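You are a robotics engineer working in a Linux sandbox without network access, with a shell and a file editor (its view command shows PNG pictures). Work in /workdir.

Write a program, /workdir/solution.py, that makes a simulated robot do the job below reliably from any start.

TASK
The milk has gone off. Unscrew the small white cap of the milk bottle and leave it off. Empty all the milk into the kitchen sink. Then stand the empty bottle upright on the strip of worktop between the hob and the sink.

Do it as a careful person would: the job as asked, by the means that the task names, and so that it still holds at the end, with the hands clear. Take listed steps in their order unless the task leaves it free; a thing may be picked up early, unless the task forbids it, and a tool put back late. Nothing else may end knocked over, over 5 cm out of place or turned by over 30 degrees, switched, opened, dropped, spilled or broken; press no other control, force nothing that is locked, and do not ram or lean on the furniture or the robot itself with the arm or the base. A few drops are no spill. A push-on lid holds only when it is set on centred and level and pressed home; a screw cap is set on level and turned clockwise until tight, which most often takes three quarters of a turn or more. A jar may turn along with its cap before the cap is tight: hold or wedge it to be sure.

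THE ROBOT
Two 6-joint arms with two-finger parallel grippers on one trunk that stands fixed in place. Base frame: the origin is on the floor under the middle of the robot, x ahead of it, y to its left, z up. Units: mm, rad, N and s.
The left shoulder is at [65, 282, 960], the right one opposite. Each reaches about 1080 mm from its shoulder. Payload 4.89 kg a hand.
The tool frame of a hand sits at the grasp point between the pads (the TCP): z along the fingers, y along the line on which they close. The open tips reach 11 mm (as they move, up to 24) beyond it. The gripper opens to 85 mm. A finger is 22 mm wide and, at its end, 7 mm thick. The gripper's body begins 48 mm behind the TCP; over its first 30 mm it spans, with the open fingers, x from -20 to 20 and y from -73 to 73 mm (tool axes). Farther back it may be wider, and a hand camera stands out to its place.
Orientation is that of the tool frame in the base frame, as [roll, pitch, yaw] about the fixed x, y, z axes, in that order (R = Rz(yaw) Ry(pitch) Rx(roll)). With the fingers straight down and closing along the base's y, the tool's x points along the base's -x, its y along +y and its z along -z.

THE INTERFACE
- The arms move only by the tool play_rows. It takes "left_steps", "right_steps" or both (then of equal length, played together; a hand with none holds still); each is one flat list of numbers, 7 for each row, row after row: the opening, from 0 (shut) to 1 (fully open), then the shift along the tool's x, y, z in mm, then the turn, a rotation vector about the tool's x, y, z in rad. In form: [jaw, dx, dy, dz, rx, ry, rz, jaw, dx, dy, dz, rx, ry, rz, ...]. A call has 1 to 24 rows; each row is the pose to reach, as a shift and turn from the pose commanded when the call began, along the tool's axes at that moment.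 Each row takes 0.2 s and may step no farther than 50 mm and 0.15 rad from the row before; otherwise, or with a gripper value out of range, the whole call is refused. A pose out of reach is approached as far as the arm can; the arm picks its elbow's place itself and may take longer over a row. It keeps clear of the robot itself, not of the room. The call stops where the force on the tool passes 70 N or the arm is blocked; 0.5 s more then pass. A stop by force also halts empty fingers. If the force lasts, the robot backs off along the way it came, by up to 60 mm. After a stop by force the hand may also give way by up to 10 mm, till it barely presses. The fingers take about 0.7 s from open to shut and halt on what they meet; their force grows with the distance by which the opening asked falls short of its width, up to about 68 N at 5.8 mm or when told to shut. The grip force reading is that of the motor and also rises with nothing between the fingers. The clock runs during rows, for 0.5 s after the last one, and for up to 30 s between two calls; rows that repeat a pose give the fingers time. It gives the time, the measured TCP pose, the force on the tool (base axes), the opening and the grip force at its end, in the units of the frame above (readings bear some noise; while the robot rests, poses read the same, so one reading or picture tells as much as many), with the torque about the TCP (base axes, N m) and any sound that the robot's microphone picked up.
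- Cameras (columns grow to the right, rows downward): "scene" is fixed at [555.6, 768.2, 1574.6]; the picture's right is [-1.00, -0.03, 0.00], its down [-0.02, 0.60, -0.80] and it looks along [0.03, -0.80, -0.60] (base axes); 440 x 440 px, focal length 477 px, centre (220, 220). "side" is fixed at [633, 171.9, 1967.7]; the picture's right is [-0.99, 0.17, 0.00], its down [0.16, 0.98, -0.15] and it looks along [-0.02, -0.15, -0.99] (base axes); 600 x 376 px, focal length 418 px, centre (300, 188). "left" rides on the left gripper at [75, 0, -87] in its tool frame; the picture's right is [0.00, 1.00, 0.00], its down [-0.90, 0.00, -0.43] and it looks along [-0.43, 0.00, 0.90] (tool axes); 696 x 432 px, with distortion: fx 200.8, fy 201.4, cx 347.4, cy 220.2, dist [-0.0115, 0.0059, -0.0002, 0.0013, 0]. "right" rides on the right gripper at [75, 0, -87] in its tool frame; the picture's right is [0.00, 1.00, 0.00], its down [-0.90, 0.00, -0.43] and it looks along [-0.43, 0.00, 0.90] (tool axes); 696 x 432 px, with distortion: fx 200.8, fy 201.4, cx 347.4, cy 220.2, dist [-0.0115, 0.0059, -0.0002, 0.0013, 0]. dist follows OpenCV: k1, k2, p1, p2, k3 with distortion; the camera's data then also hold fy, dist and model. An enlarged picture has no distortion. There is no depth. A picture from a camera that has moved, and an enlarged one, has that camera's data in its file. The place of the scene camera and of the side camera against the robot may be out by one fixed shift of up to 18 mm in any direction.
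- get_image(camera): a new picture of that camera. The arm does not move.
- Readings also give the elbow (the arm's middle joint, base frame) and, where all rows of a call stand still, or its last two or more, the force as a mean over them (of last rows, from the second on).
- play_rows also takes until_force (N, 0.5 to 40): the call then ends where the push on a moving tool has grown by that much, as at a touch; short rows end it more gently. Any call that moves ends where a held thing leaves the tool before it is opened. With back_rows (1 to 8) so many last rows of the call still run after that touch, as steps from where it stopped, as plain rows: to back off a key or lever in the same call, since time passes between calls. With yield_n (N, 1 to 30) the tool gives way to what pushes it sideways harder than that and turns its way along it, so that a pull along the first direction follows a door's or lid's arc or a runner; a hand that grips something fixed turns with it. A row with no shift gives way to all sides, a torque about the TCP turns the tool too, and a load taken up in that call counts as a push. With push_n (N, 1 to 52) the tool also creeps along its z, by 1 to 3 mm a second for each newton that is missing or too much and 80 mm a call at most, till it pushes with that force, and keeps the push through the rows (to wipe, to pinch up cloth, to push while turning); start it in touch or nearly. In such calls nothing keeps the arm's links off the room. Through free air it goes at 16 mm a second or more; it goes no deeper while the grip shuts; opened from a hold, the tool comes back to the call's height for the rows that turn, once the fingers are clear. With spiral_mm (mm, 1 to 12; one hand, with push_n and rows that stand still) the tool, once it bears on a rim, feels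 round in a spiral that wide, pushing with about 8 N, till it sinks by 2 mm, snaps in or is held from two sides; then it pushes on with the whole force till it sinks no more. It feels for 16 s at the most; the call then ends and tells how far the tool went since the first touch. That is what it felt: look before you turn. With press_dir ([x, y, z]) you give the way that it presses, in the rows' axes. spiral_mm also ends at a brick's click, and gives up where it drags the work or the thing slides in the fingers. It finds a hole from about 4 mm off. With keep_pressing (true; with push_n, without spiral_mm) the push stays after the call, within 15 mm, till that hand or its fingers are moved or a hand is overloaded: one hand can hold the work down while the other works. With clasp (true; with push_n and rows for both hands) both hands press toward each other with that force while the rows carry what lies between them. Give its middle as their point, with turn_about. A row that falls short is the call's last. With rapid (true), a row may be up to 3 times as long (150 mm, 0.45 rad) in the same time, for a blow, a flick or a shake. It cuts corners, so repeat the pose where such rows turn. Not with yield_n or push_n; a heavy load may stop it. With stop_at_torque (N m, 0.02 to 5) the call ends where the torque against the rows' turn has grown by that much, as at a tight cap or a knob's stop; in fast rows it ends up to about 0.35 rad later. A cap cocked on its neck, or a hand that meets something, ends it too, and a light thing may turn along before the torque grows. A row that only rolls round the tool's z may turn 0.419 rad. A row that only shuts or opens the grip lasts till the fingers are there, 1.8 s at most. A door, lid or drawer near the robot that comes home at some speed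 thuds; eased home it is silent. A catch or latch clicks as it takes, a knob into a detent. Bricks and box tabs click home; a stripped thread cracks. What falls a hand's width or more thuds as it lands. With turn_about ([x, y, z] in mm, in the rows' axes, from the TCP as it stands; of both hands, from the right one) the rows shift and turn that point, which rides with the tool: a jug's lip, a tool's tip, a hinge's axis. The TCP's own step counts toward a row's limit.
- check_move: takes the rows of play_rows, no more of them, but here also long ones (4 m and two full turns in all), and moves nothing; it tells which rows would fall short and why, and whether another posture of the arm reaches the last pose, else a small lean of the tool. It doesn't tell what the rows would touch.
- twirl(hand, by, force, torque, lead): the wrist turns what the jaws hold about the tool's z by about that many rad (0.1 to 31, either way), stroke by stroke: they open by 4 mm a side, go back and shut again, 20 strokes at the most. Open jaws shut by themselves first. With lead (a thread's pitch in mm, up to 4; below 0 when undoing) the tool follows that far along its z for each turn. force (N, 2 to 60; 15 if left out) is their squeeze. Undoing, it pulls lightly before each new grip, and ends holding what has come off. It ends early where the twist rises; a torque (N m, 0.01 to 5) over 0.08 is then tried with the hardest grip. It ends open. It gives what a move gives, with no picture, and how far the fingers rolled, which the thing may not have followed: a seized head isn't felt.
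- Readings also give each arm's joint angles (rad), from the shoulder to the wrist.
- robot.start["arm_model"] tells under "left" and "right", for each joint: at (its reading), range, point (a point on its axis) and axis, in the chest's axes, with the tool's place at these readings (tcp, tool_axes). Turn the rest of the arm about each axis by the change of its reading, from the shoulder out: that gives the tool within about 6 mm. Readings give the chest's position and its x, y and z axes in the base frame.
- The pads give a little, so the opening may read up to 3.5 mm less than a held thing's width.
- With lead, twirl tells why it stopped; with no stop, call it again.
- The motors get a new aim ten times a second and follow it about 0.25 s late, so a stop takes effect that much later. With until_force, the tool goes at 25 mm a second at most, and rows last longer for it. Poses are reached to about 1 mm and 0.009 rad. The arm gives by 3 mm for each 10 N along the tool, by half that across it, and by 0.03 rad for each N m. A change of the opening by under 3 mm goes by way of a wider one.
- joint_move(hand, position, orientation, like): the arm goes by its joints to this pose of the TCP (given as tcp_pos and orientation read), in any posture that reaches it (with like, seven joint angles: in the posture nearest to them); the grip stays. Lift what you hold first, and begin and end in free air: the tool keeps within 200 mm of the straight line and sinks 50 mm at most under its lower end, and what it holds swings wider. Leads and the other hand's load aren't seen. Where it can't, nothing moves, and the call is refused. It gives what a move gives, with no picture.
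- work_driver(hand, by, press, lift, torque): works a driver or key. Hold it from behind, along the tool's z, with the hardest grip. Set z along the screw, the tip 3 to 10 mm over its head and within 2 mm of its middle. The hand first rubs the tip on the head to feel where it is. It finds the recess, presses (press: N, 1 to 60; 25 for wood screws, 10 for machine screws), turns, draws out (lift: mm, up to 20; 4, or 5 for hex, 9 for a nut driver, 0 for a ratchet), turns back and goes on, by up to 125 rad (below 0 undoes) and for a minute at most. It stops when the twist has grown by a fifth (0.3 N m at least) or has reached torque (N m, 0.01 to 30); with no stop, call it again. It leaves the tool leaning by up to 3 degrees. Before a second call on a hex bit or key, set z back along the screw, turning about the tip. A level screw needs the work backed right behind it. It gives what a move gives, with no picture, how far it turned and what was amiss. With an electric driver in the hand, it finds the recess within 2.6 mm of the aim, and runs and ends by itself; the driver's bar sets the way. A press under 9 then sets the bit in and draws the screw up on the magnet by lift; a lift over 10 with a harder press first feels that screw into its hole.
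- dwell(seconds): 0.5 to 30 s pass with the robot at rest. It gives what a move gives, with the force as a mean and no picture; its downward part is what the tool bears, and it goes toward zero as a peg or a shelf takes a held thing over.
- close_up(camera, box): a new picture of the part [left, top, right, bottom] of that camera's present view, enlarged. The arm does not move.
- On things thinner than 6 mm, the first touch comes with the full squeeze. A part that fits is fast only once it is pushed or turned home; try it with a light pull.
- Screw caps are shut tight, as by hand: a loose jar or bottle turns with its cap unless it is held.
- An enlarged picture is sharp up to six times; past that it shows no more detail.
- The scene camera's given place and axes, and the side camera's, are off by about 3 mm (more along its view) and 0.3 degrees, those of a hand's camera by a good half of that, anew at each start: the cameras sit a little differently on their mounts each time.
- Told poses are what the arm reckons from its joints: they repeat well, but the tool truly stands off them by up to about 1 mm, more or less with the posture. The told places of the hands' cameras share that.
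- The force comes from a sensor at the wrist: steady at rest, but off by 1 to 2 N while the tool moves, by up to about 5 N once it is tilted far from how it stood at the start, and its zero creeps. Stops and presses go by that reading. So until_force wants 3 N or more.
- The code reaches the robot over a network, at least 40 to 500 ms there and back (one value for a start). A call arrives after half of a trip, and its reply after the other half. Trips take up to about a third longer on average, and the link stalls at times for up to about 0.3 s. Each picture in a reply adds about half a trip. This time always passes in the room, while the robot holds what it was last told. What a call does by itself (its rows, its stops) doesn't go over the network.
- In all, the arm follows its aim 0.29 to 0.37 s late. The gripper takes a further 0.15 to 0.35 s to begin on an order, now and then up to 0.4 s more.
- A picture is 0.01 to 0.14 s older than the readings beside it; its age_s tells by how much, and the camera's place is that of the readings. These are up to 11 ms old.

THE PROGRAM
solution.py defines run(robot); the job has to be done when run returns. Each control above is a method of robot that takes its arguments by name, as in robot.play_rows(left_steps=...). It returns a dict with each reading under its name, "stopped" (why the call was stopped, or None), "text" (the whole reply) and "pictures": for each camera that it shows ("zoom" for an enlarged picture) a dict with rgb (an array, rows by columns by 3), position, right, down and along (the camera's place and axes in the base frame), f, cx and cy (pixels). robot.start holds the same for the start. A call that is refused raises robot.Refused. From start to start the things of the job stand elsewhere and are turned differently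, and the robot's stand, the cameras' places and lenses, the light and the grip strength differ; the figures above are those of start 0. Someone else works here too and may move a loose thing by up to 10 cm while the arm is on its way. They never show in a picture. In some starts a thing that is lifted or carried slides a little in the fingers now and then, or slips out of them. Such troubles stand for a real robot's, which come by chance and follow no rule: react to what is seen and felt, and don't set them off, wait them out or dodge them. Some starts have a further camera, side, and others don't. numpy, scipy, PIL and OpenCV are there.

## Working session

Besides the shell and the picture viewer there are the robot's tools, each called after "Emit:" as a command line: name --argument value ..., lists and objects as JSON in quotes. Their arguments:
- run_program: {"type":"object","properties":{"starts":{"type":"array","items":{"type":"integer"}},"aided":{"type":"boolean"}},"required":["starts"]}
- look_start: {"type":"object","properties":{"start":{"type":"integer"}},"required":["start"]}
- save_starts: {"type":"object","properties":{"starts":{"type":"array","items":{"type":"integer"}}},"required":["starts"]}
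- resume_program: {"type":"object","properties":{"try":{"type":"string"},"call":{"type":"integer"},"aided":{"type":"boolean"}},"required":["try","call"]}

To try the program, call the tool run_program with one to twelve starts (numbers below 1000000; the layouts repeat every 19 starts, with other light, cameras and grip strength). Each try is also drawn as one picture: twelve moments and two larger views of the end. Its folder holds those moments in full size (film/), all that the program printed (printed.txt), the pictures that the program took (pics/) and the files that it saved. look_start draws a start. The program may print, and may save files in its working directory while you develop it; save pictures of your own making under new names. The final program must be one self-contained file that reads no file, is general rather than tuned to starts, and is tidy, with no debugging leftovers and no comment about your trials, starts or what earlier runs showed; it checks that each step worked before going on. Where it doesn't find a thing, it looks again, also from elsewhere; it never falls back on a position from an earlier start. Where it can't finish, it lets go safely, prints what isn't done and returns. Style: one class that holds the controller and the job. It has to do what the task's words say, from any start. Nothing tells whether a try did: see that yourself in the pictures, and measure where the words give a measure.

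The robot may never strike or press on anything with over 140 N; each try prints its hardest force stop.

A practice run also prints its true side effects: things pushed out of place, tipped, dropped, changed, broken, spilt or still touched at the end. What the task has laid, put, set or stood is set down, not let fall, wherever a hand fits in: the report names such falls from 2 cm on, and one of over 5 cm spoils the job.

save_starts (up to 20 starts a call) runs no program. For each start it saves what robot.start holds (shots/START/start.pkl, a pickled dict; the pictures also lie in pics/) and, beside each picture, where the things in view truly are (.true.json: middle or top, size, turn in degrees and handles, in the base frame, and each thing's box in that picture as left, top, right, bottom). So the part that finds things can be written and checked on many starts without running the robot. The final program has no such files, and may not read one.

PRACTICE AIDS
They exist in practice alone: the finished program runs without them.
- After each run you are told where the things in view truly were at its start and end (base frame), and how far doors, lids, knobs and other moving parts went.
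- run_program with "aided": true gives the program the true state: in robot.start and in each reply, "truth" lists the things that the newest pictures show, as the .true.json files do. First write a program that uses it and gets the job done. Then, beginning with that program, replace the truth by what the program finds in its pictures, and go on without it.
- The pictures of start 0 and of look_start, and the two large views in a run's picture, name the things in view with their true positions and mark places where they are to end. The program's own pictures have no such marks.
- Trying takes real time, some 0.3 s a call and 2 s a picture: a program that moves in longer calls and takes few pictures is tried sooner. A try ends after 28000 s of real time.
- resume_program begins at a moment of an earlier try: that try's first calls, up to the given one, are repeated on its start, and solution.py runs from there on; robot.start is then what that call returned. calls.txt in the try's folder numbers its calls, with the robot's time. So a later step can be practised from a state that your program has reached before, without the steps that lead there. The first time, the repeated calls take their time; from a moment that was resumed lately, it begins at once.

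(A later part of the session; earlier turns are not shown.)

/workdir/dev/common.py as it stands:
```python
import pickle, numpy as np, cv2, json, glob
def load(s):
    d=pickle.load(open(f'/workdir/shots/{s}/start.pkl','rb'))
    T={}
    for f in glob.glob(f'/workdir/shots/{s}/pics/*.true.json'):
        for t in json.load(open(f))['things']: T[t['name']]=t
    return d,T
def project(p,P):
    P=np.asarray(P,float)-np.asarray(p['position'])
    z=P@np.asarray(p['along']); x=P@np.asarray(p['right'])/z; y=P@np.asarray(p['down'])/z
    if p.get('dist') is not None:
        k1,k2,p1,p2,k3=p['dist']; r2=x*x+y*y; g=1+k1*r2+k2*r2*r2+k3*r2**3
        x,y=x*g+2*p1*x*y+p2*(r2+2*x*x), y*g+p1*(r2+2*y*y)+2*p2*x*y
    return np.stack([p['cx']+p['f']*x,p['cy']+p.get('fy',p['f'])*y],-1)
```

```bash
cd /workdir && cat > solution.py <<'E'
import pickle
import numpy as np
from scipy.spatial.transform import Rotation as Rot

def side(h,roll=0,pitch=0):
    z=np.array([np.cos(h)*np.cos(pitch),np.sin(h)*np.cos(pitch),-np.sin(pitch)]); y=np.array([np.sin(h),-np.cos(h),0]); x=np.cross(y,z)
    return np.c_[x,y,z]@Rot.from_rotvec([0,0,roll]).as_matrix()
def down(yaw): return Rot.from_rotvec([0,0,yaw]).as_matrix()@np.diag([-1.,1,-1])
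def project(p,P):
    P=np.asarray(P,float)-np.asarray(p['position'])
    z=P@np.asarray(p['along']); x=P@np.asarray(p['right'])/z; y=P@np.asarray(p['down'])/z
    return np.stack([p['cx']+p['f']*x,p['cy']+p.get('fy',p['f'])*y],-1)

class J:
    def __init__(s,robot):
        s.r=robot; s.s=dict(robot.start); s.jaw={'left':1,'right':1}; s.n=0
    def call(s,name,**k):
        r=getattr(s.r,name)(**k); s.s.update(r)
        print('>>',name,{a:b for a,b in k.items() if 'steps' not in a}, list(r.get('pictures',{})))
        if s.n<4 or name in('twirl','dwell') or r['stopped']: print(r['text'][:1500]); print([k for k in r])
        s.n+=1
        return r
    def pose(s,h): return np.array(s.s[h+'_tcp_pos']),Rot.from_euler('xyz',s.s[h+'_orientation']).as_matrix()
    def move(s,h,p,R=None,step=40,turn=.12,**k):
        p0,R0=s.pose(h); R=R0 if R is None else R
        d=R0.T@(np.array(p)-p0); w=Rot.from_matrix(R0.T@R).as_rotvec()
        n=int(max(1,np.ceil(np.linalg.norm(d)/step),np.ceil(np.linalg.norm(w)/turn)))
        rows=[]
        for i in range(1,min(n,24)+1): rows+=[s.jaw[h],*(d*i/n),*(w*i/n)]
        r=s.call('play_rows',**{h+'_steps':[float(x) for x in rows]},**k)
        s.show(h)
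        if n>24 and not r['stopped']: return s.move(h,p,R,step,turn,**k)
        return r
    def show(s,h): print('   ',s.s['time'],[s.s[h+'_'+k] for k in('tcp_pos','orientation','wrist_force','ft_torque','width','grasp_force','joint angles')])
    def grip(s,h,j):
        s.jaw[h]=j; s.call('play_rows',**{h+'_steps':[j,0,0,0,0,0,0]*2}); s.show(h)
    def pic(s,cam,name,P=None,rad=None):
        p=s.call('get_image',camera=cam)['pictures'][cam]
        pickle.dump(p,open(name+'.pkl','wb'))
        if P is not None:
            uv=project(p,P); k=rad*p['f']/((P-p['position'])@p['along']); H,W=p['rgb'].shape[:2]
            box=[int(max(0,uv[0]-k)),int(max(0,uv[1]-k)),int(min(W,uv[0]+k)),int(min(H,uv[1]+k))]
            z=s.call('close_up',camera=cam,box=box)['pictures']['zoom']
            print({a:(b.shape if a=='rgb' else b) for a,b in z.items()})
            pickle.dump(z,open(name+'_z.pkl','wb'))
    def run(s):
        T={t['name']:t for t in s.s['truth']}
        b=np.array(T['milk bottle']['centre']); g=np.array(T['worktop by the hob']['top'])
        h=.75; R=side(h); z=R[:,2]
        s.call('joint_move',hand='right',position=[450,-50,1200],orientation=list(Rot.from_matrix(R).as_euler('xyz')),like=[.26,-.29,0,2.03,.17,-1.03,0]); s.show('right')
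        s.pic('right','r0',b,150); s.pic('scene','s0',np.array([400,-100,1200.]),250)
        s.move('left',[g[0]-100,g[1],1280],down(0)); s.pic('left','l0',b,150)
        s.move('right',b-200*z,R); s.pic('right','r1',b,140)
        s.move('right',b-90*z,R); s.pic('right','r2',b,140)
        s.move('right',b,R,step=20); s.pic('right','r3')
        s.grip('right',0); s.pic('right','r4')
        s.move('left',[b[0],b[1],1180],down(0)); s.pic('left','l1',b+[0,0,106],50)
        s.move('left',[b[0],b[1],1141],down(0),step=10); s.pic('left','l2',b+[0,0,106],50)
        s.pic('scene','s1',b+[0,0,80],150)
        s.grip('left',0); s.show('right'); s.pic('scene','s2',b+[0,0,106],70)
        s.call('twirl',hand='left',by=-12,force=40,torque=2,lead=-3); s.show('left'); s.show('right')
        s.pic('scene','s3',b+[0,0,106],70)
def run(robot): J(robot).run()
E
```

```text
(no output)
```

Emit:
run_program --starts '[0]' --aided true

```text
start 0: the program ran to its end; ended at 49 s after 32 calls; force stops 0; side effects: milk bottle is still touched; milk bottle/cap is still touched; picture: runs/004_start0/film.png
truly, at the start (base frame, mm): milk bottle middle [677.0, 290.0, 1020.0], turned -26.0 degrees; sink bowl middle [837.0, -140.0, 752.0], turned -90.0 degrees; worktop by the hob top [730.0, 250.0, 910.0], turned -90.0 degrees; milk bottle cap middle [677.0, 290.0, 1126.0], turned -26.0 degrees
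truly, at the end (base frame, mm): milk bottle middle [677.0, 290.0, 1020.0], turned -26.0 degrees; sink bowl middle [837.0, -140.0, 752.0], turned -90.0 degrees; worktop by the hob top [730.0, 250.0, 910.0], turned -90.0 degrees; milk bottle cap middle [677.0, 290.0, 1135.0], turned -56.0 degrees; back hob knob middle [660.0, 445.0, 920.0], turned to 240.0 degrees (shut 240.0, open 0.0); front hob knob middle [660.0, 545.0, 920.0], turned to 240.0 degrees (shut 240.0, open 0.0); garlic bulb middle [1017.0, 258.0, 934.0], turned -89.0 degrees; garlic bulb middle [1017.0, 216.0, 934.0], turned -90.0 degrees; serving spoon middle [999.0, 105.0, 1031.0], turned -90.0 degrees; oven cloth middle [771.0, 642.0, 1165.0], its own corners [[690.0, 641.0, 1111.0], [835.0, 636.0, 1103.0], [845.0, 650.0, 1118.0], [706.0, 643.0, 1108.0]], 12% lying open; garlic jar middle [1035.0, 240.0, 972.0], turned -90.0 degrees; onion net middle [1040.0, 248.0, 967.0]; skimmer middle [1026.0, 137.0, 1038.0], turned -69.0 degrees; garlic bulb middle [1059.0, 234.0, 934.0], turned -90.0 degrees; utensil holder middle [1038.0, 105.0, 980.0], turned -90.0 degrees; oven door middle [798.0, 687.0, 1102.0], turned to -0.0 degrees (shut 0.0, open 88.0)
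truly, parts that move: kitchen window handle turns from 0 (shut) to 90 (open) degrees: 90 at the start, 90 to 90 on the way, 90 at the end; fan slider slides from 0 (shut) to 36 (open) mm: 0 at the start, 0 to 0 on the way, 0 at the end; back hob knob turns from 240 (shut) to 0 (open) degrees: 240 at the start, 240 to 240 on the way, 240 at the end; front hob knob turns from 240 (shut) to 0 (open) degrees: 240 at the start, 240 to 240 on the way, 240 at the end; oven door turns from 0 (shut) to 88 (open) degrees: -0 at the start, -0 to -0 on the way, -0 at the end
34, 1.532, 1.571, -0.009]]
    22.8 [[677.2, 289.8, 1019.9], [1.765, -1.569, 2.127], [-0.3, -2.3, -0.2], [0.12, -0.02, 0.19], 59.7, 66.8, [0.7, 0.838, 0.0, 1.056, 0.323, -1.52, -0.002]]
>> get_image {'camera': 'scene'} ['scene']
>> close_up {'camera': 'scene', 'box': [91, 220, 193, 322]} ['zoom']
{'position': array([ 555.6,  768.2, 1574.6]), 'right': array([-0.9995, -0.0319,  0.    ]), 'down': array([-0.0191,  0.5983, -0.801 ]), 'along': array([ 0.0256, -0.8006, -0.5986]), 'f': 2056.6, 'cx': 556.5, 'cy': 0.0, 'age_s': 0.024, 'rgb': (440, 440, 3)}
>> twirl {'hand': 'left', 'by': -12, 'force': 40, 'torque': 2, 'lead': -3} []
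time: 48.2
left_tcp_pos: [676.9, 290.2, 1150.2]
left_orientation: [-3.138, 0.004, -0.524]
left_wrist_force: [-0.2, 0.0, -0.3]
left_ft_torque: [0.01, -0.02, 0.0]
left_width: 42.4
left_grasp_force: 67.1
left_joint angles: [-0.005, 0.3, 0.0, 1.204, 1.501, 1.576, 2.613]
left_elbow: [186.0, 414.0, 1366.1]
right_tcp_pos: [677.2, 289.8, 1019.9]
right_orientation: [1.845, -1.569, 2.046]
right_wrist_force: [0.1, -2.1, -0.2]
right_ft_torque: [0.18, 0.0, 0.2]
right_width: 59.7
right_grasp_force: 66.1
right_joint angles: [0.7, 0.838, 0.0, 1.056, 0.323, -1.52, -0.002]
right_elbow: [296.9, -211.0, 1244.0]
chest position: [0.0, -0.0, 960.0]
chest axes: [[1.0, 0.0, 0.0], [0.0, 1.0, 0.0], [0.0, 0.0, 1.0]]
fingers rolled: -5.76
strokes: 3
stopped: it has come off its thread and is still held
['stopped', 'text', 'time', 'left_tcp_pos', 'left_orientation', 'left_wrist_force', 'left_ft_torque', 'left_width', 'left_grasp_force', 'left_joint angles', 'left_elbow', 'right_tcp_pos', 'right_orientation', 'right_wrist_force', 'right_ft_torque', 'right_width', 'right_grasp_force', 'right_joint angles', 'right_elbow', 'chest position', 'chest axes', 'fingers rolled', 'strokes', 'truth', 'pictures']
    48.2 [[676.9, 290.2, 1150.2], [-3.138, 0.004, -0.524], [-0.2, 0.0, -0.3], [0.01, -0.02, 0.0], 42.4, 67.1, [-0.005, 0.3, 0.0, 1.204, 1.501, 1.576, 2.613]]
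    48.2 [[677.2, 289.8, 1019.9], [1.845, -1.569, 2.046], [0.1, -2.1, -0.2], [0.18, 0.0, 0.2], 59.7, 66.1, [0.7, 0.838, 0.0, 1.056, 0.323, -1.52, -0.002]]
>> get_image {'camera': 'scene'} ['scene']
>> close_up {'camera': 'scene', 'box': [91, 220, 193, 322]} ['zoom']
{'position': array([ 555.6,  768.2, 1574.6]), 'right': array([-0.9995, -0.0319,  0.    ]), 'down': array([-0.0191,  0.5983, -0.801 ]), 'along': array([ 0.0256, -0.8006, -0.5986]), 'f': 2056.6, 'cx': 556.5, 'cy': 0.0, 'age_s': 0.032, 'rgb': (440, 440, 3)}
```

```bash
cd /workdir/runs/004_start0 && ls . pics film | tr '\n' ' '; grep -E '^(>>|    )' printed.txt | cut -c1-220; cat calls.txt | cut -c1-100 | head -8
```

```text
.: calls.txt film film.png l0.pkl l0_z.pkl l1.pkl l1_z.pkl l2.pkl l2_z.pkl pics printed.txt r0.pkl r0_z.pkl r1.pkl r1_z.pkl r2.pkl r2_z.pkl r3.pkl r4.pkl s0.pkl s0_z.pkl s1.pkl s1_z.pkl s2.pkl s2_z.pkl s3.pkl s3_z.pkl solution.py  film: 00_0s.png 01_4s.png 02_4s.png 03_10s.png 04_16s.png 05_20s.png 06_20s.png 07_23s.png 08_48s.png 09_48s.png 10_48s.png 11_49s.png  pics: 000_left.json 000_left.png 000_right.json 000_right.png 000_scene.json 000_scene.png 000_side.json 000_side.png 002_right.json 002_right.png 003_zoom.json 003_zoom.png 004_scene.json 004_scene.png 005_zoom.json 005_zoom.png 007_left.json 007_left.png 008_zoom.json 008_zoom.png 011_right.json 011_right.png 012_zoom.json 012_zoom.png 014_right.json 014_right.png 015_zoom.json 015_zoom.png 017_right.json 017_right.png 020_right.json 020_right.png 022_left.json 022_left.png 023_zoom.json 023_zoom.png 025_left.json 025_left.png 026_zoom.json 026_zoom.png 027_scene.json 027_scene.png 028_zoom.json 028_zoom.png 030_scene.json 030_scene.png 031_zoom.json 031_zoom.png 034_scene.json 034_scene.png 035_zoom.json 035_zoom.png >> joint_move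 {'hand': 'right', 'position': [450, -50, 1200], 'orientation': [np.float64(-2.391592653589793), np.float64(-1.5707963267948966), np.float64(0.0)], 'like': [0.26, -0.29, 0, 2.03, 0.17, -1.03, 0]} []
    4.0 [[449.8, -50.1, 1200.0], [0.262, -1.569, -2.651], [-0.2, -2.4, 0.0], [0.11, 0.02, 0.21], 85.3, 0.1, [0.293, -0.295, 0.0, 2.037, 0.175, -1.112, 0.0]]
>> get_image {'camera': 'right'} ['right']
>> close_up {'camera': 'right', 'box': [258, 173, 368, 282]} ['zoom']
>> get_image {'camera': 'scene'} ['scene']
>> close_up {'camera': 'scene', 'box': [185, 0, 440, 237]} ['zoom']
>> play_rows {} []
    7.1 [[629.9, 249.6, 1279.7], [3.14, 0.004, 3.142], [-0.2, 0.2, -0.2], [-0.02, -0.03, 0.01], 85.3, 0.1, [0.065, 0.281, 0.0, 0.888, 1.171, 1.573, 0.063]]
>> get_image {'camera': 'left'} ['left']
>> close_up {'camera': 'left', 'box': [287, 114, 452, 279]} ['zoom']
>> play_rows {} []
    9.8 [[530.4, 153.6, 1019.6], [-1.159, -1.569, -1.234], [0.4, -2.4, -0.5], [0.16, -0.05, 0.31], 85.3, 0.0, [0.679, 0.407, 0.0, 1.794, 0.632, -1.501, 0.002]]
>> get_image {'camera': 'right'} ['right']
>> close_up {'camera': 'right', 'box': [251, 84, 444, 277]} ['zoom']
>> play_rows {} []
    11.6 [[611.1, 228.9, 1020.2], [2.082, -1.567, 1.815], [0.0, -2.7, -0.3], [0.14, -0.05, 0.26], 85.3, 0.0, [0.689, 0.628, 0.0, 1.428, 0.483, -1.506, -0.003]]
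>> get_image {'camera': 'right'} ['right']
>> close_up {'camera': 'right', 'box': [202, 63, 494, 356]} ['zoom']
>> play_rows {} []
    13.7 [[677.0, 289.3, 1019.9], [1.874, -1.569, 2.021], [0.4, -2.7, 0.0], [0.14, -0.01, 0.33], 85.3, 0.1, [0.698, 0.836, 0.0, 1.059, 0.325, -1.515, -0.003]]
>> get_image {'camera': 'right'} ['right']
>> play_rows {} []
    16.4 [[677.2, 289.8, 1019.9], [1.761, -1.569, 2.129], [0.4, -2.6, -0.7], [0.14, -0.1, 0.34], 59.7, 66.1, [0.7, 0.838, 0.0, 1.058, 0.323, -1.52, -0.002]]
>> get_image {'camera': 'right'} ['right']
>> play_rows {} []
    18.0 [[675.9, 289.5, 1179.8], [-3.141, -0.007, 3.142], [0.1, 0.0, -0.1], [0.0, 0.03, 0.02], 85.3, 0.2, [-0.005, 0.309, 0.0, 1.115, 1.417, 1.571, -0.007]]
>> get_image {'camera': 'left'} ['left']
>> close_up {'camera': 'left', 'box': [285, 165, 411, 291]} ['zoom']
>> play_rows {} []
    19.9 [[677.5, 290.6, 1141.2], [3.14, 0.003, 3.142], [0.2, 0.1, 0.3], [-0.01, 0.04, 0.02], 85.3, 0.0, [-0.007, 0.297, 0.0, 1.232, 1.532, 1.573, -0.007]]
>> get_image {'camera': 'left'} ['left']
>> close_up {'camera': 'left', 'box': [266, 174, 427, 335]} ['zoom']
>> get_image {'camera': 'scene'} ['scene']
>> close_up {'camera': 'scene', 'box': [37, 178, 251, 392]} ['zoom']
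>> play_rows {} []
    22.8 [[677.4, 290.4, 1141.3], [3.141, 0.003, 3.14], [-0.2, 0.2, 0.1], [-0.08, -0.03, -0.01], 42.4, 66.1, [-0.007, 0.295, 0.0, 1.234, 1.532, 1.571, -0.009]]
    22.8 [[677.2, 289.8, 1019.9], [1.765, -1.569, 2.127], [-0.3, -2.3, -0.2], [0.12, -0.02, 0.19], 59.7, 66.8, [0.7, 0.838, 0.0, 1.056, 0.323, -1.52, -0.002]]
>> get_image {'camera': 'scene'} ['scene']
>> close_up {'camera': 'scene', 'box': [91, 220, 193, 322]} ['zoom']
>> twirl {'hand': 'left', 'by': -12, 'force': 40, 'torque': 2, 'lead': -3} []
    48.2 [[676.9, 290.2, 1150.2], [-3.138, 0.004, -0.524], [-0.2, 0.0, -0.3], [0.01, -0.02, 0.0], 42.4, 67.1, [-0.005, 0.3, 0.0, 1.204, 1.501, 1.576, 2.613]]
    48.2 [[677.2, 289.8, 1019.9], [1.845, -1.569, 2.046], [0.1, -2.1, -0.2], [0.18, 0.0, 0.2], 59.7, 66.1, [0.7, 0.838, 0.0, 1.056, 0.323, -1.52, -0.002]]
>> get_image {'camera': 'scene'} ['scene']
>> close_up {'camera': 'scene', 'box': [91, 220, 193, 322]} ['zoom']
1 4.0 s joint_move
2 4.1 s get_image
3 4.3 s close_up
4 4.4 s get_image
5 4.6 s close_up
6 7.1 s play_rows
7 7.2 s get_image
8 7.3 s close_up
```

View /workdir/runs/004_start0/film.png

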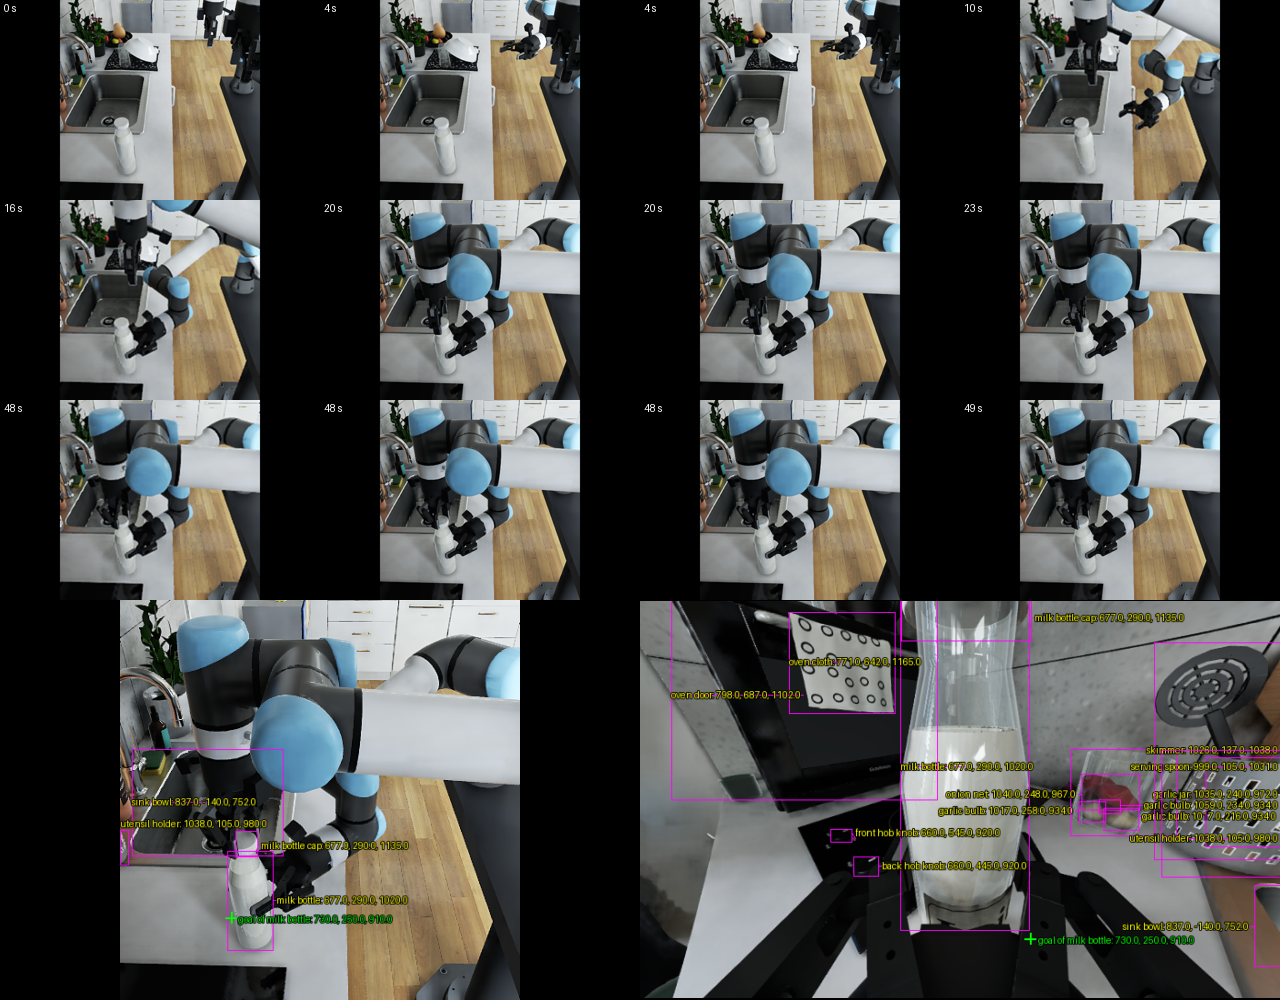

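```bash
cd /workdir && cat > dev/sheet.py <<'E'
import sys, cv2, numpy as np
# sheet.py out cols height files...
out,cols,H=sys.argv[1],int(sys.argv[2]),int(sys.argv[3]); ims=[]
for f in sys.argv[4:]:
    im=cv2.imread(f); k=H/im.shape[0]; im=cv2.resize(im,(round(im.shape[1]*k),H),interpolation=cv2.INTER_AREA)
    p=f.split('/'); cv2.putText(im,(p[-3][-10:]+' ' if len(p)>2 else '')+p[-1][:-4],(3,14),0,.5,(0,0,255),1); ims.append(im)
rows=[np.hstack(ims[i:i+cols]) for i in range(0,len(ims),cols)]; W=max(r.shape[1] for r in rows)
cv2.imwrite(out,np.vstack([np.pad(r,((0,0),(0,W-r.shape[1]),(0,0))) for r in rows]))
E
cd runs/004_start0/pics && python3 ../../../dev/sheet.py /workdir/dev/a.png 3 432 002_right.png 003_zoom.png 005_zoom.png 007_left.png 008_zoom.png 023_zoom.png 011_right.png 012_zoom.png 015_zoom.png 020_right.png 026_zoom.png 031_zoom.png; cat 012_zoom.json; python3 -c "
import cv2,glob
print([cv2.imread(f).shape for f in sorted(glob.glob('*zoom.png'))])"
```

```text
{"position": [465.8, 94.4, 1094.0], "right": [0.6814, -0.7319, -0.0007], "down": [-0.3156, -0.293, -0.9025], "along": [0.6603, 0.6152, -0.4306], "f": 450.5, "cx": 348.4, "cy": 306.5, "age_s": 0.046}[(434, 696, 3), (440, 440, 3), (434, 696, 3), (434, 696, 3), (434, 696, 3), (434, 696, 3), (434, 696, 3), (440, 440, 3), (440, 440, 3), (440, 440, 3)]
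```

View /workdir/dev/a.png

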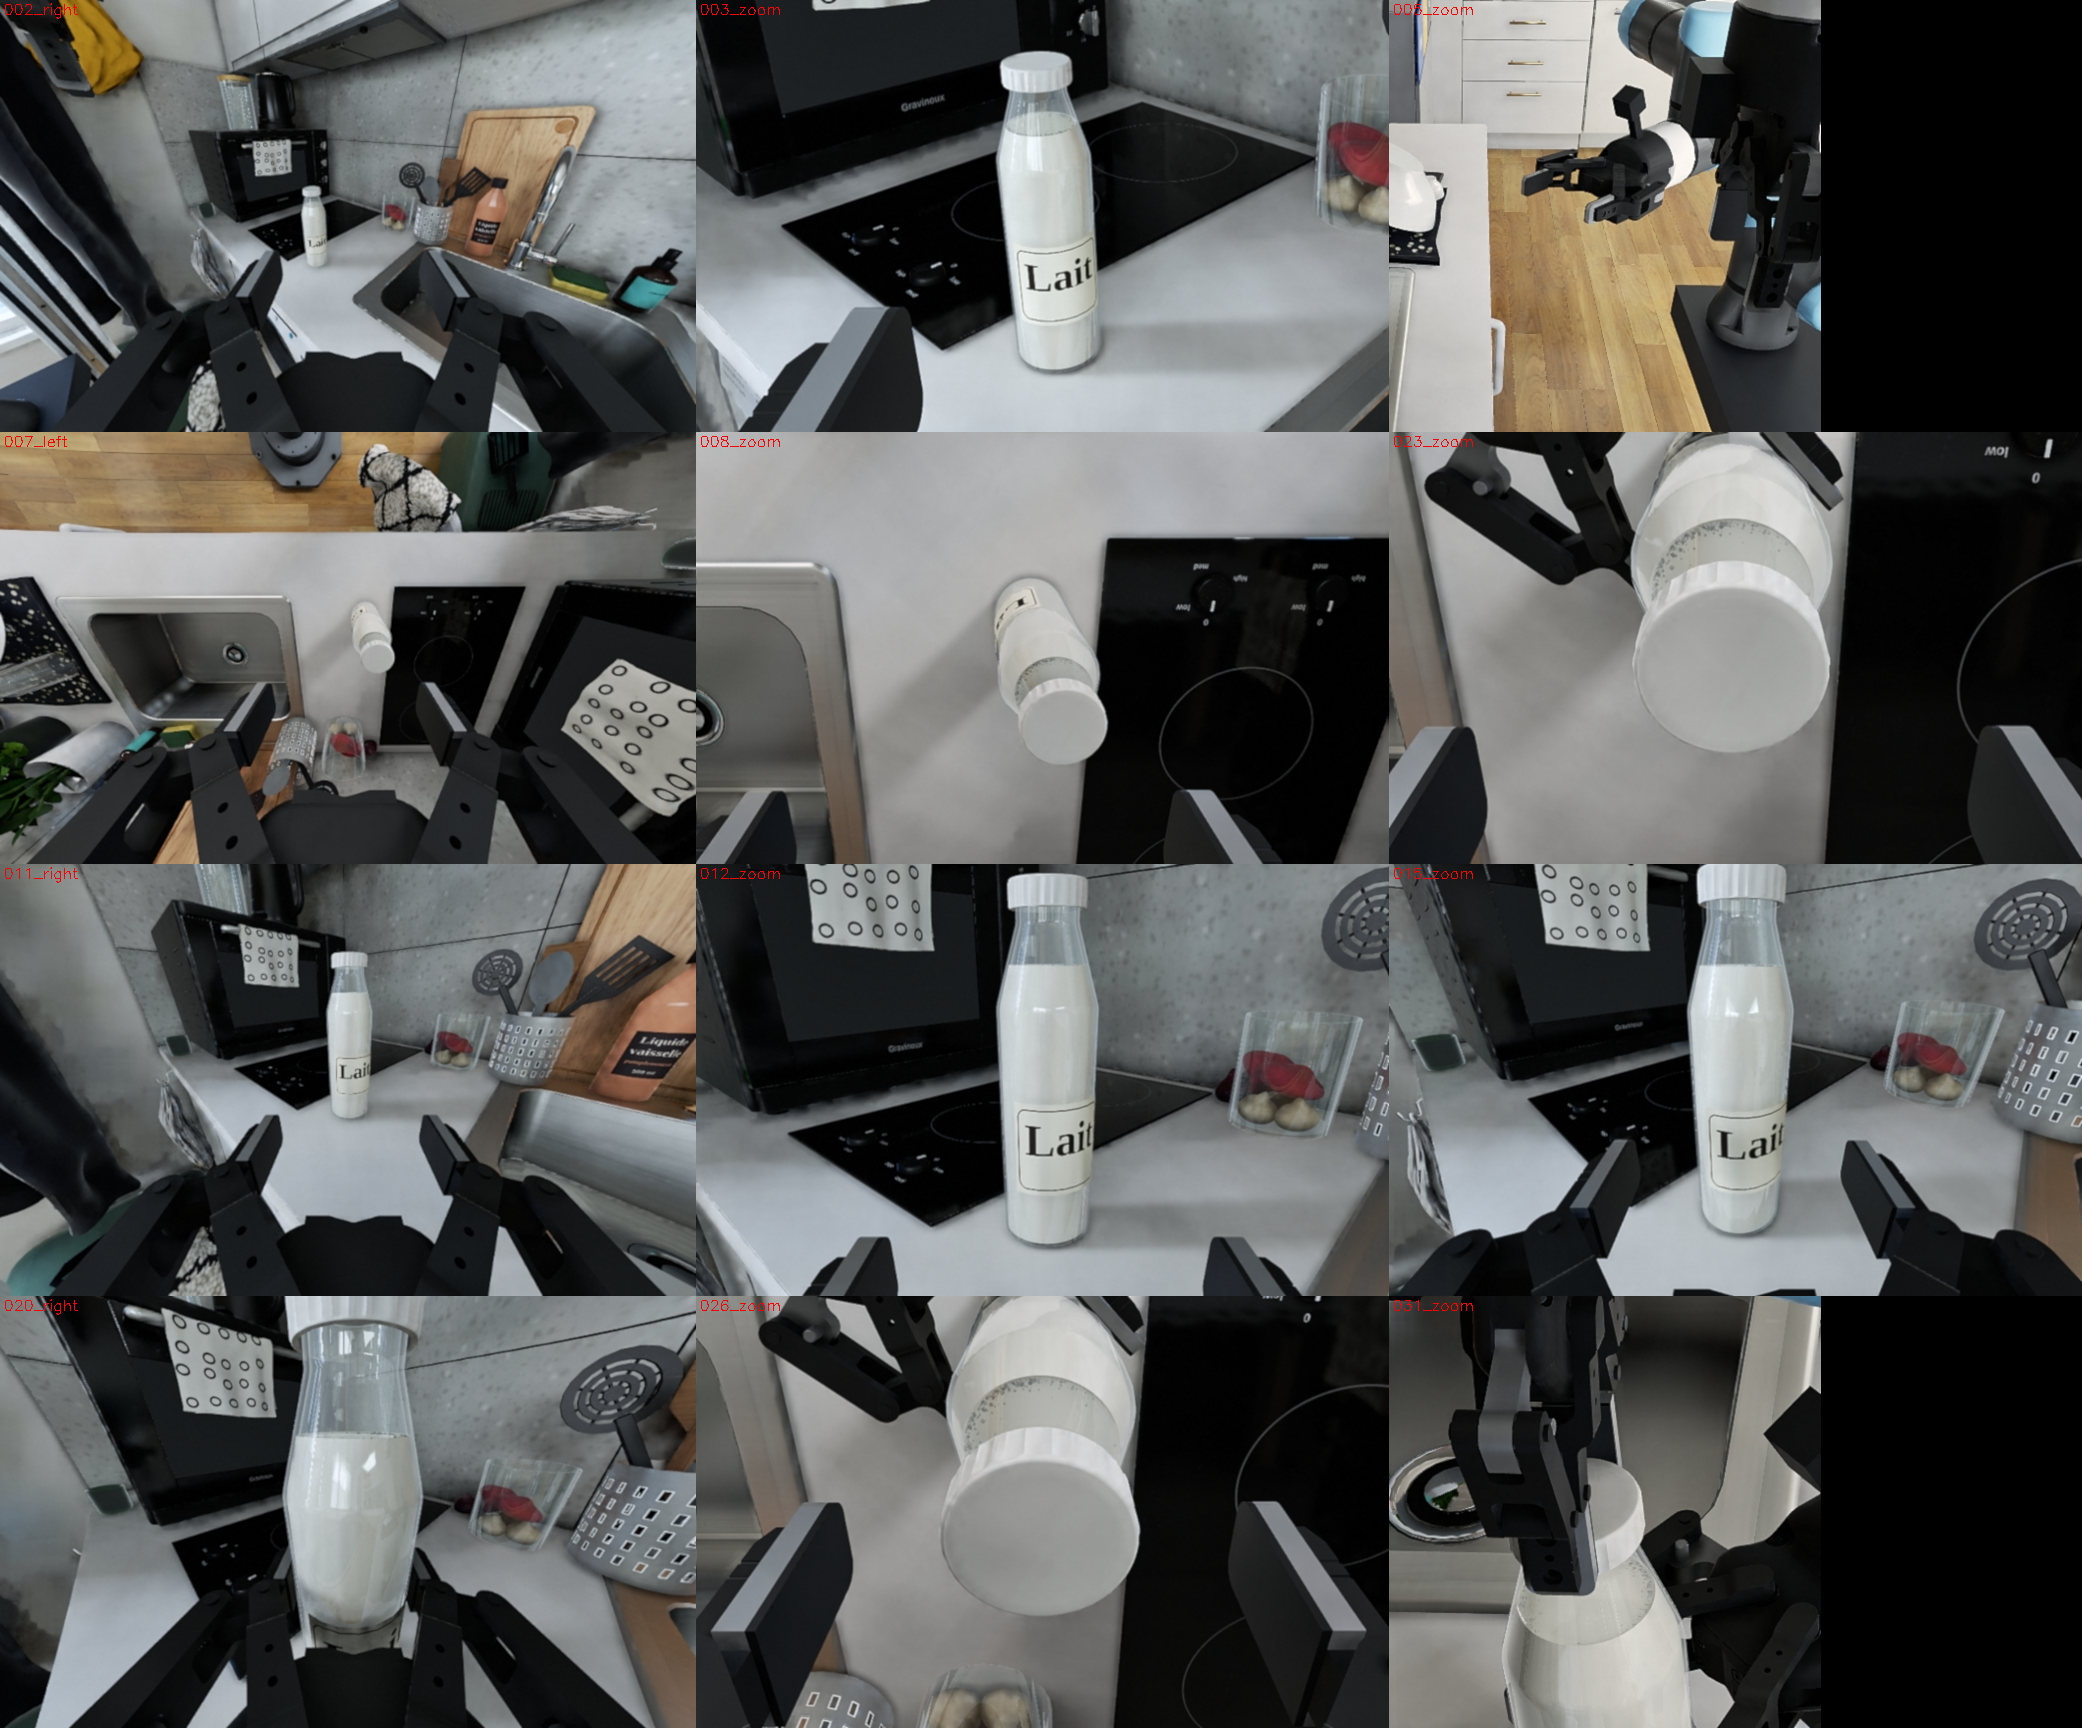

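```bash
cd /workdir && cat > dev/prof.py <<'E'
from common import *
ims=[]
for n in ('r0_z','r1_z','r2_z','r4'):
    p=pickle.load(open(f'/workdir/runs/004_start0/{n}.pkl','rb'))
    b=np.array([677,290,910.]); d=b-p['position']; d[2]=0; D=np.linalg.norm(d); d/=D; s=np.array([d[1],-d[0],0])
    k=4; rs=np.arange(-45,45,1/k); hs=np.arange(235,-20,-1/k); Rr,H=np.meshgrid(rs,hs)
    P=b+(Rr*np.sqrt(1-(Rr/D)**2))[...,None]*s-(Rr**2/D)[...,None]*d+H[...,None]*[0,0,1]
    uv=project(p,P).astype(np.float32)
    im=cv2.remap(p['rgb'][:,:,::-1].copy(),uv[...,0]-.5,uv[...,1]-.5,cv2.INTER_CUBIC)
    for h in range(0,231,10): cv2.line(im,(0,(235-h)*k),(25,(235-h)*k),(0,0,255)); cv2.putText(im,str(h),(0,(235-h)*k),0,.4,(0,255,255))
    for r in (-31,-21.5,21.5,31):
        im[::6,int((r+45)*k)]=(0,0,255)
    ims.append(im)
cv2.imwrite('/workdir/dev/a.png',np.hstack(ims))
E
cd dev && python3 prof.py; cd ..; cp solution.py dev/exp0.py
python3 - <<'E'
s=open('/workdir/dev/exp0.py').read()
i=s.index("    def run(s):")
s=s[:i]+'''    def run(s):
        s.n=9; s.jaw={'left':0,'right':0}
        g=np.array([730,250,910.]); h=.75; R=side(h)
        p,RL=s.pose('left')
        s.move('left',p+[0,0,35],step=10); s.pic('left','l3',p+[0,0,20],50)
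        s.move('left',[g[0]-165,g[1]+200,p[2]+35],down(0))
        s.move('left',[g[0]-165,g[1]+200,950],down(0))
        s.move('left',[g[0]-165,g[1]+200,920],down(0),step=2,until_force=4)
        s.pic('scene','s4',g+[-165,200,10],60)
        s.grip('left',.7)
        s.move('left',[g[0]-165,g[1]+200,1000],down(0)); s.pic('left','l4',g+[-165,200,10],50)
        s.move('left',[g[0]-250,g[1]+150,1250],down(0))
        p,_=s.pose('right')
        s.call('dwell',seconds=1)
        s.move('right',p+[0,0,20],R,step=5); s.pic('right','r5')
        s.call('dwell',seconds=1)
        y=R[:,1]
        lip=g+[100,-370,0]
        s.move('right',[*(lip-110*y)[:2],1040],R,step=20); s.pic('right','r6')
        for a in (30,50,60,70,75,80,85,90,95,100,110,120,135):
            s.move('right',[*(lip-110*y)[:2],1040],side(h,np.radians(a)),turn=.06)
            for i in range(2):
                r=s.r.dwell(seconds=1.5); s.s.update(r); print(a,r['right_wrist_force'],r['right_ft_torque'],[l for l in r['text'].split('\\n') if 'sound' in l or 'hear' in l])
            if a in (70,80,90,110,135): s.pic('right','p%d'%a); s.pic('scene','q%d'%a)
        print(s.s['truth'])
        s.move('right',[*(lip-110*y)[:2],1040],R)
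        s.move('right',[g[0]-20,g[1],1040],R,step=20)
        s.move('right',[g[0]-20,g[1],1005],R,step=2,until_force=4)
        s.grip('right',1)
        s.move('right',s.pose('right')[0]-150*R[:,2],R,step=20); s.pic('right','r7',g+[-20,0,110],150)
def run(robot): J(robot).run()
'''
s=s.replace("print(r['text'][:1500]); print([k for k in r])","print([l for l in r['text'].split('\\n') if not l.startswith(('left_','chest'))])")
open('/workdir/solution.py','w').write(s)
E
```

```text
(no output)
```

View /workdir/dev/a.png

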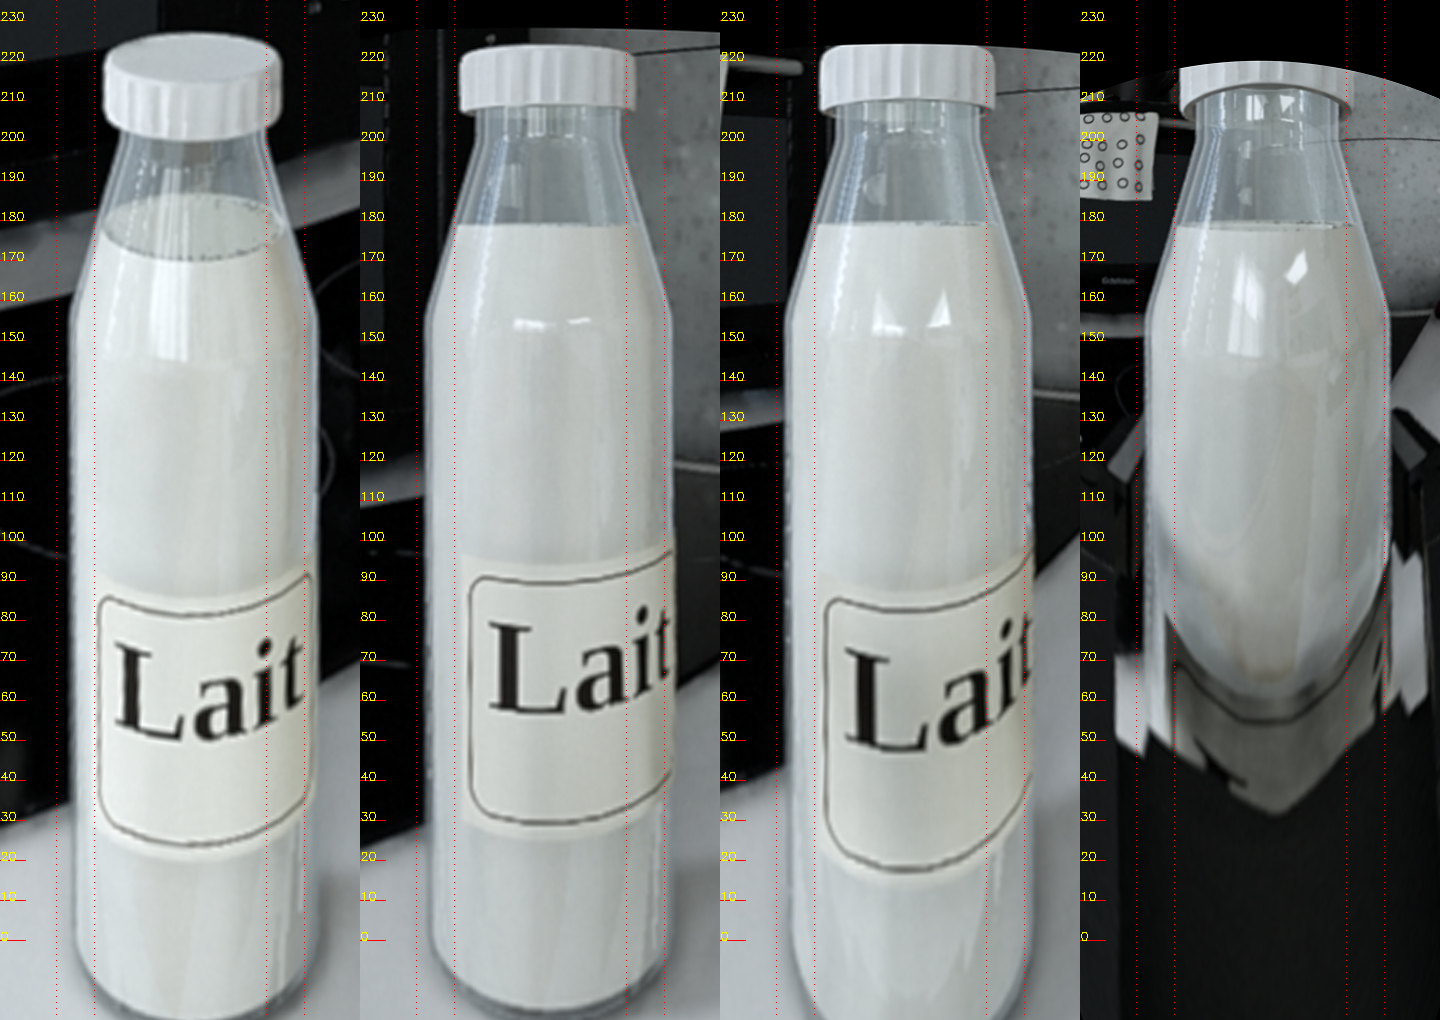

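Emit:
resume_program --try "004_start0" --call 30 --aided true

```text
start 0: the program ran to its end; ended at 168 s after 75 calls; force stops 0; side effects: none; picture: runs/005_start0/film.png
truly, at the start (base frame, mm): milk bottle middle [677.0, 290.0, 1020.0], turned -26.0 degrees; sink bowl middle [837.0, -140.0, 752.0], turned -90.0 degrees; worktop by the hob top [730.0, 250.0, 910.0], turned -90.0 degrees; milk bottle cap middle [677.0, 290.0, 1126.0], turned -26.0 degrees
truly, at the end (base frame, mm): milk bottle middle [710.0, 251.0, 1020.0], turned -26.0 degrees; sink bowl middle [837.0, -140.0, 752.0], turned -90.0 degrees; worktop by the hob top [730.0, 250.0, 910.0], turned -90.0 degrees; back hob knob middle [660.0, 445.0, 920.0], turned to 240.0 degrees (shut 240.0, open 0.0); milk bottle cap middle [565.0, 450.0, 917.0], turned 154.0 degrees; oven cloth middle [771.0, 642.0, 1165.0], its own corners [[690.0, 641.0, 1111.0], [835.0, 636.0, 1103.0], [845.0, 650.0, 1118.0], [706.0, 643.0, 1108.0]], 12% lying open; serving spoon middle [999.0, 105.0, 1031.0], turned -90.0 degrees; front hob knob middle [660.0, 545.0, 920.0], turned to 240.0 degrees (shut 240.0, open 0.0); skimmer middle [1026.0, 137.0, 1038.0], turned -69.0 degrees; garlic bulb middle [1017.0, 216.0, 934.0], turned -90.0 degrees; garlic bulb middle [1017.0, 258.0, 934.0], turned -89.0 degrees; utensil holder middle [1038.0, 105.0, 980.0], turned -90.0 degrees
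truly, parts that move: back hob knob turns from 240 (shut) to 0 (open) degrees: 240 at the start, 240 to 240 on the way, 240 at the end; program dial turns from 0 (shut) to 315 (open) degrees: 0 at the start, 0 to 0 on the way, 0 at the end; front hob knob turns from 240 (shut) to 0 (open) degrees: 240 at the start, 240 to 240 on the way, 240 at the end; oven door turns from 0 (shut) to 88 (open) degrees: -0 at the start, -0 to -0 on the way, -0 at the end; soap drawer slides from 0 (shut) to 170 (open) mm: 0 at the start, 0 to 0 on the way, 0 at the end; kitchen tap spout turns from 0 (shut) to 60 (open) degrees: 0 at the start, 0 to 0 on the way, 0 at the end; kitchen tap lever turns from 0 (shut) to 40 (open) degrees: 0 at the start, 0 to 0 on the way, 0 at the end
1120.0, -35.0, 1113.0], 'size': [260.0, 16.0, 405.0], 'yaw': -90.0, 'tilt': 4, 'foot_top_z': [910.0, 1315.0]}, {'name': 'back hob knob', 'centre': [660.0, 445.0, 920.0], 'handles': [[660.0, 445.0, 920.0]], 'moves': 'turns', 'axis': [0.0, 0.0, 1.0], 'pivot': [660.0, 445.0, 915.0], 'now': 240.0, 'shut_open': [240.0, 0.0]}, {'name': 'garlic bulb', 'centre': [1017.0, 216.0, 934.0], 'size': [46.0, 46.0, 38.0], 'yaw': -90.0, 'tilt': 12, 'foot_top_z': [911.0, 958.0]}, {'name': 'sponge', 'centre': [1050.0, -258.0, 927.0], 'corners': [[1083.0, -296.0, 916.0], [1071.0, -212.0, 938.0], [1017.0, -220.0, 938.0], [1028.0, -304.0, 938.0]], 'top_z': 941.0}]
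>> play_rows {} []
    156.3 [[755.5, -39.8, 1039.5], [-2.344, -1.567, -0.047], [0.5, -2.2, -2.7], [0.19, -0.05, 0.27], 59.1, 63.1, [0.152, 0.501, 0.0, 1.585, 0.51, -0.972, 0.002]]
>> play_rows {} []
    160.1 [[708.8, 249.9, 1039.1], [0.848, -1.567, 3.044], [0.7, -2.4, -2.4], [0.16, -0.04, 0.3], 59.1, 64.1, [0.623, 0.798, 0.0, 1.08, 0.309, -1.443, -0.002]]
>> play_rows {'until_force': 4} []
['time: 163.3', 'right_tcp_pos: [709.4, 250.2, 1019.7]', 'right_orientation: [0.805, -1.568, 3.089]', 'right_wrist_force: [0.4, -2.0, 0.0]', 'right_ft_torque: [0.16, 0.01, 0.25]', 'right_width: 59.1', 'right_grasp_force: 63.6', 'right_joint angles: [0.623, 0.815, 0.0, 1.1, 0.346, -1.442, -0.002]', 'right_elbow: [307.1, -234.1, 1251.9]', "right joints allow a turn about the tool's z of: [2.967, -2.967]", "stopped in row 13 (right hand): the force on the tool changed by as much as was asked; the commanded pose now lies on the row's line, as far along as the tool got"]
    163.3 [[709.4, 250.2, 1019.7], [0.805, -1.568, 3.089], [0.4, -2.0, 0.0], [0.16, 0.01, 0.25], 59.1, 63.6, [0.623, 0.815, 0.0, 1.1, 0.346, -1.442, -0.002]]
>> play_rows {} []
    165.5 [[709.4, 250.2, 1019.7], [0.822, -1.567, 3.072], [0.8, -2.4, -0.5], [0.17, -0.05, 0.3], 85.3, 0.0, [0.623, 0.815, 0.0, 1.1, 0.346, -1.442, -0.002]]
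>> play_rows {} []
    167.9 [[599.7, 147.8, 1020.2], [-2.37, -1.566, -0.019], [0.6, -2.1, -0.8], [0.2, -0.08, 0.27], 85.3, 0.1, [0.586, 0.483, 0.0, 1.667, 0.578, -1.407, 0.003]]
>> get_image {'camera': 'right'} ['right']
>> close_up {'camera': 'right', 'box': [226, 69, 470, 313]} ['zoom']
{'position': array([ 535.6,   88.3, 1095. ]), 'right': array([ 0.6833, -0.7302, -0.0021]), 'down': array([-0.3182, -0.2952, -0.9009]), 'along': array([ 0.6572,  0.6162, -0.4341]), 'f': 356.1, 'cx': 347.5, 'cy': 268.9, 'age_s': 0.038, 'rgb': (434, 696, 3)}
```

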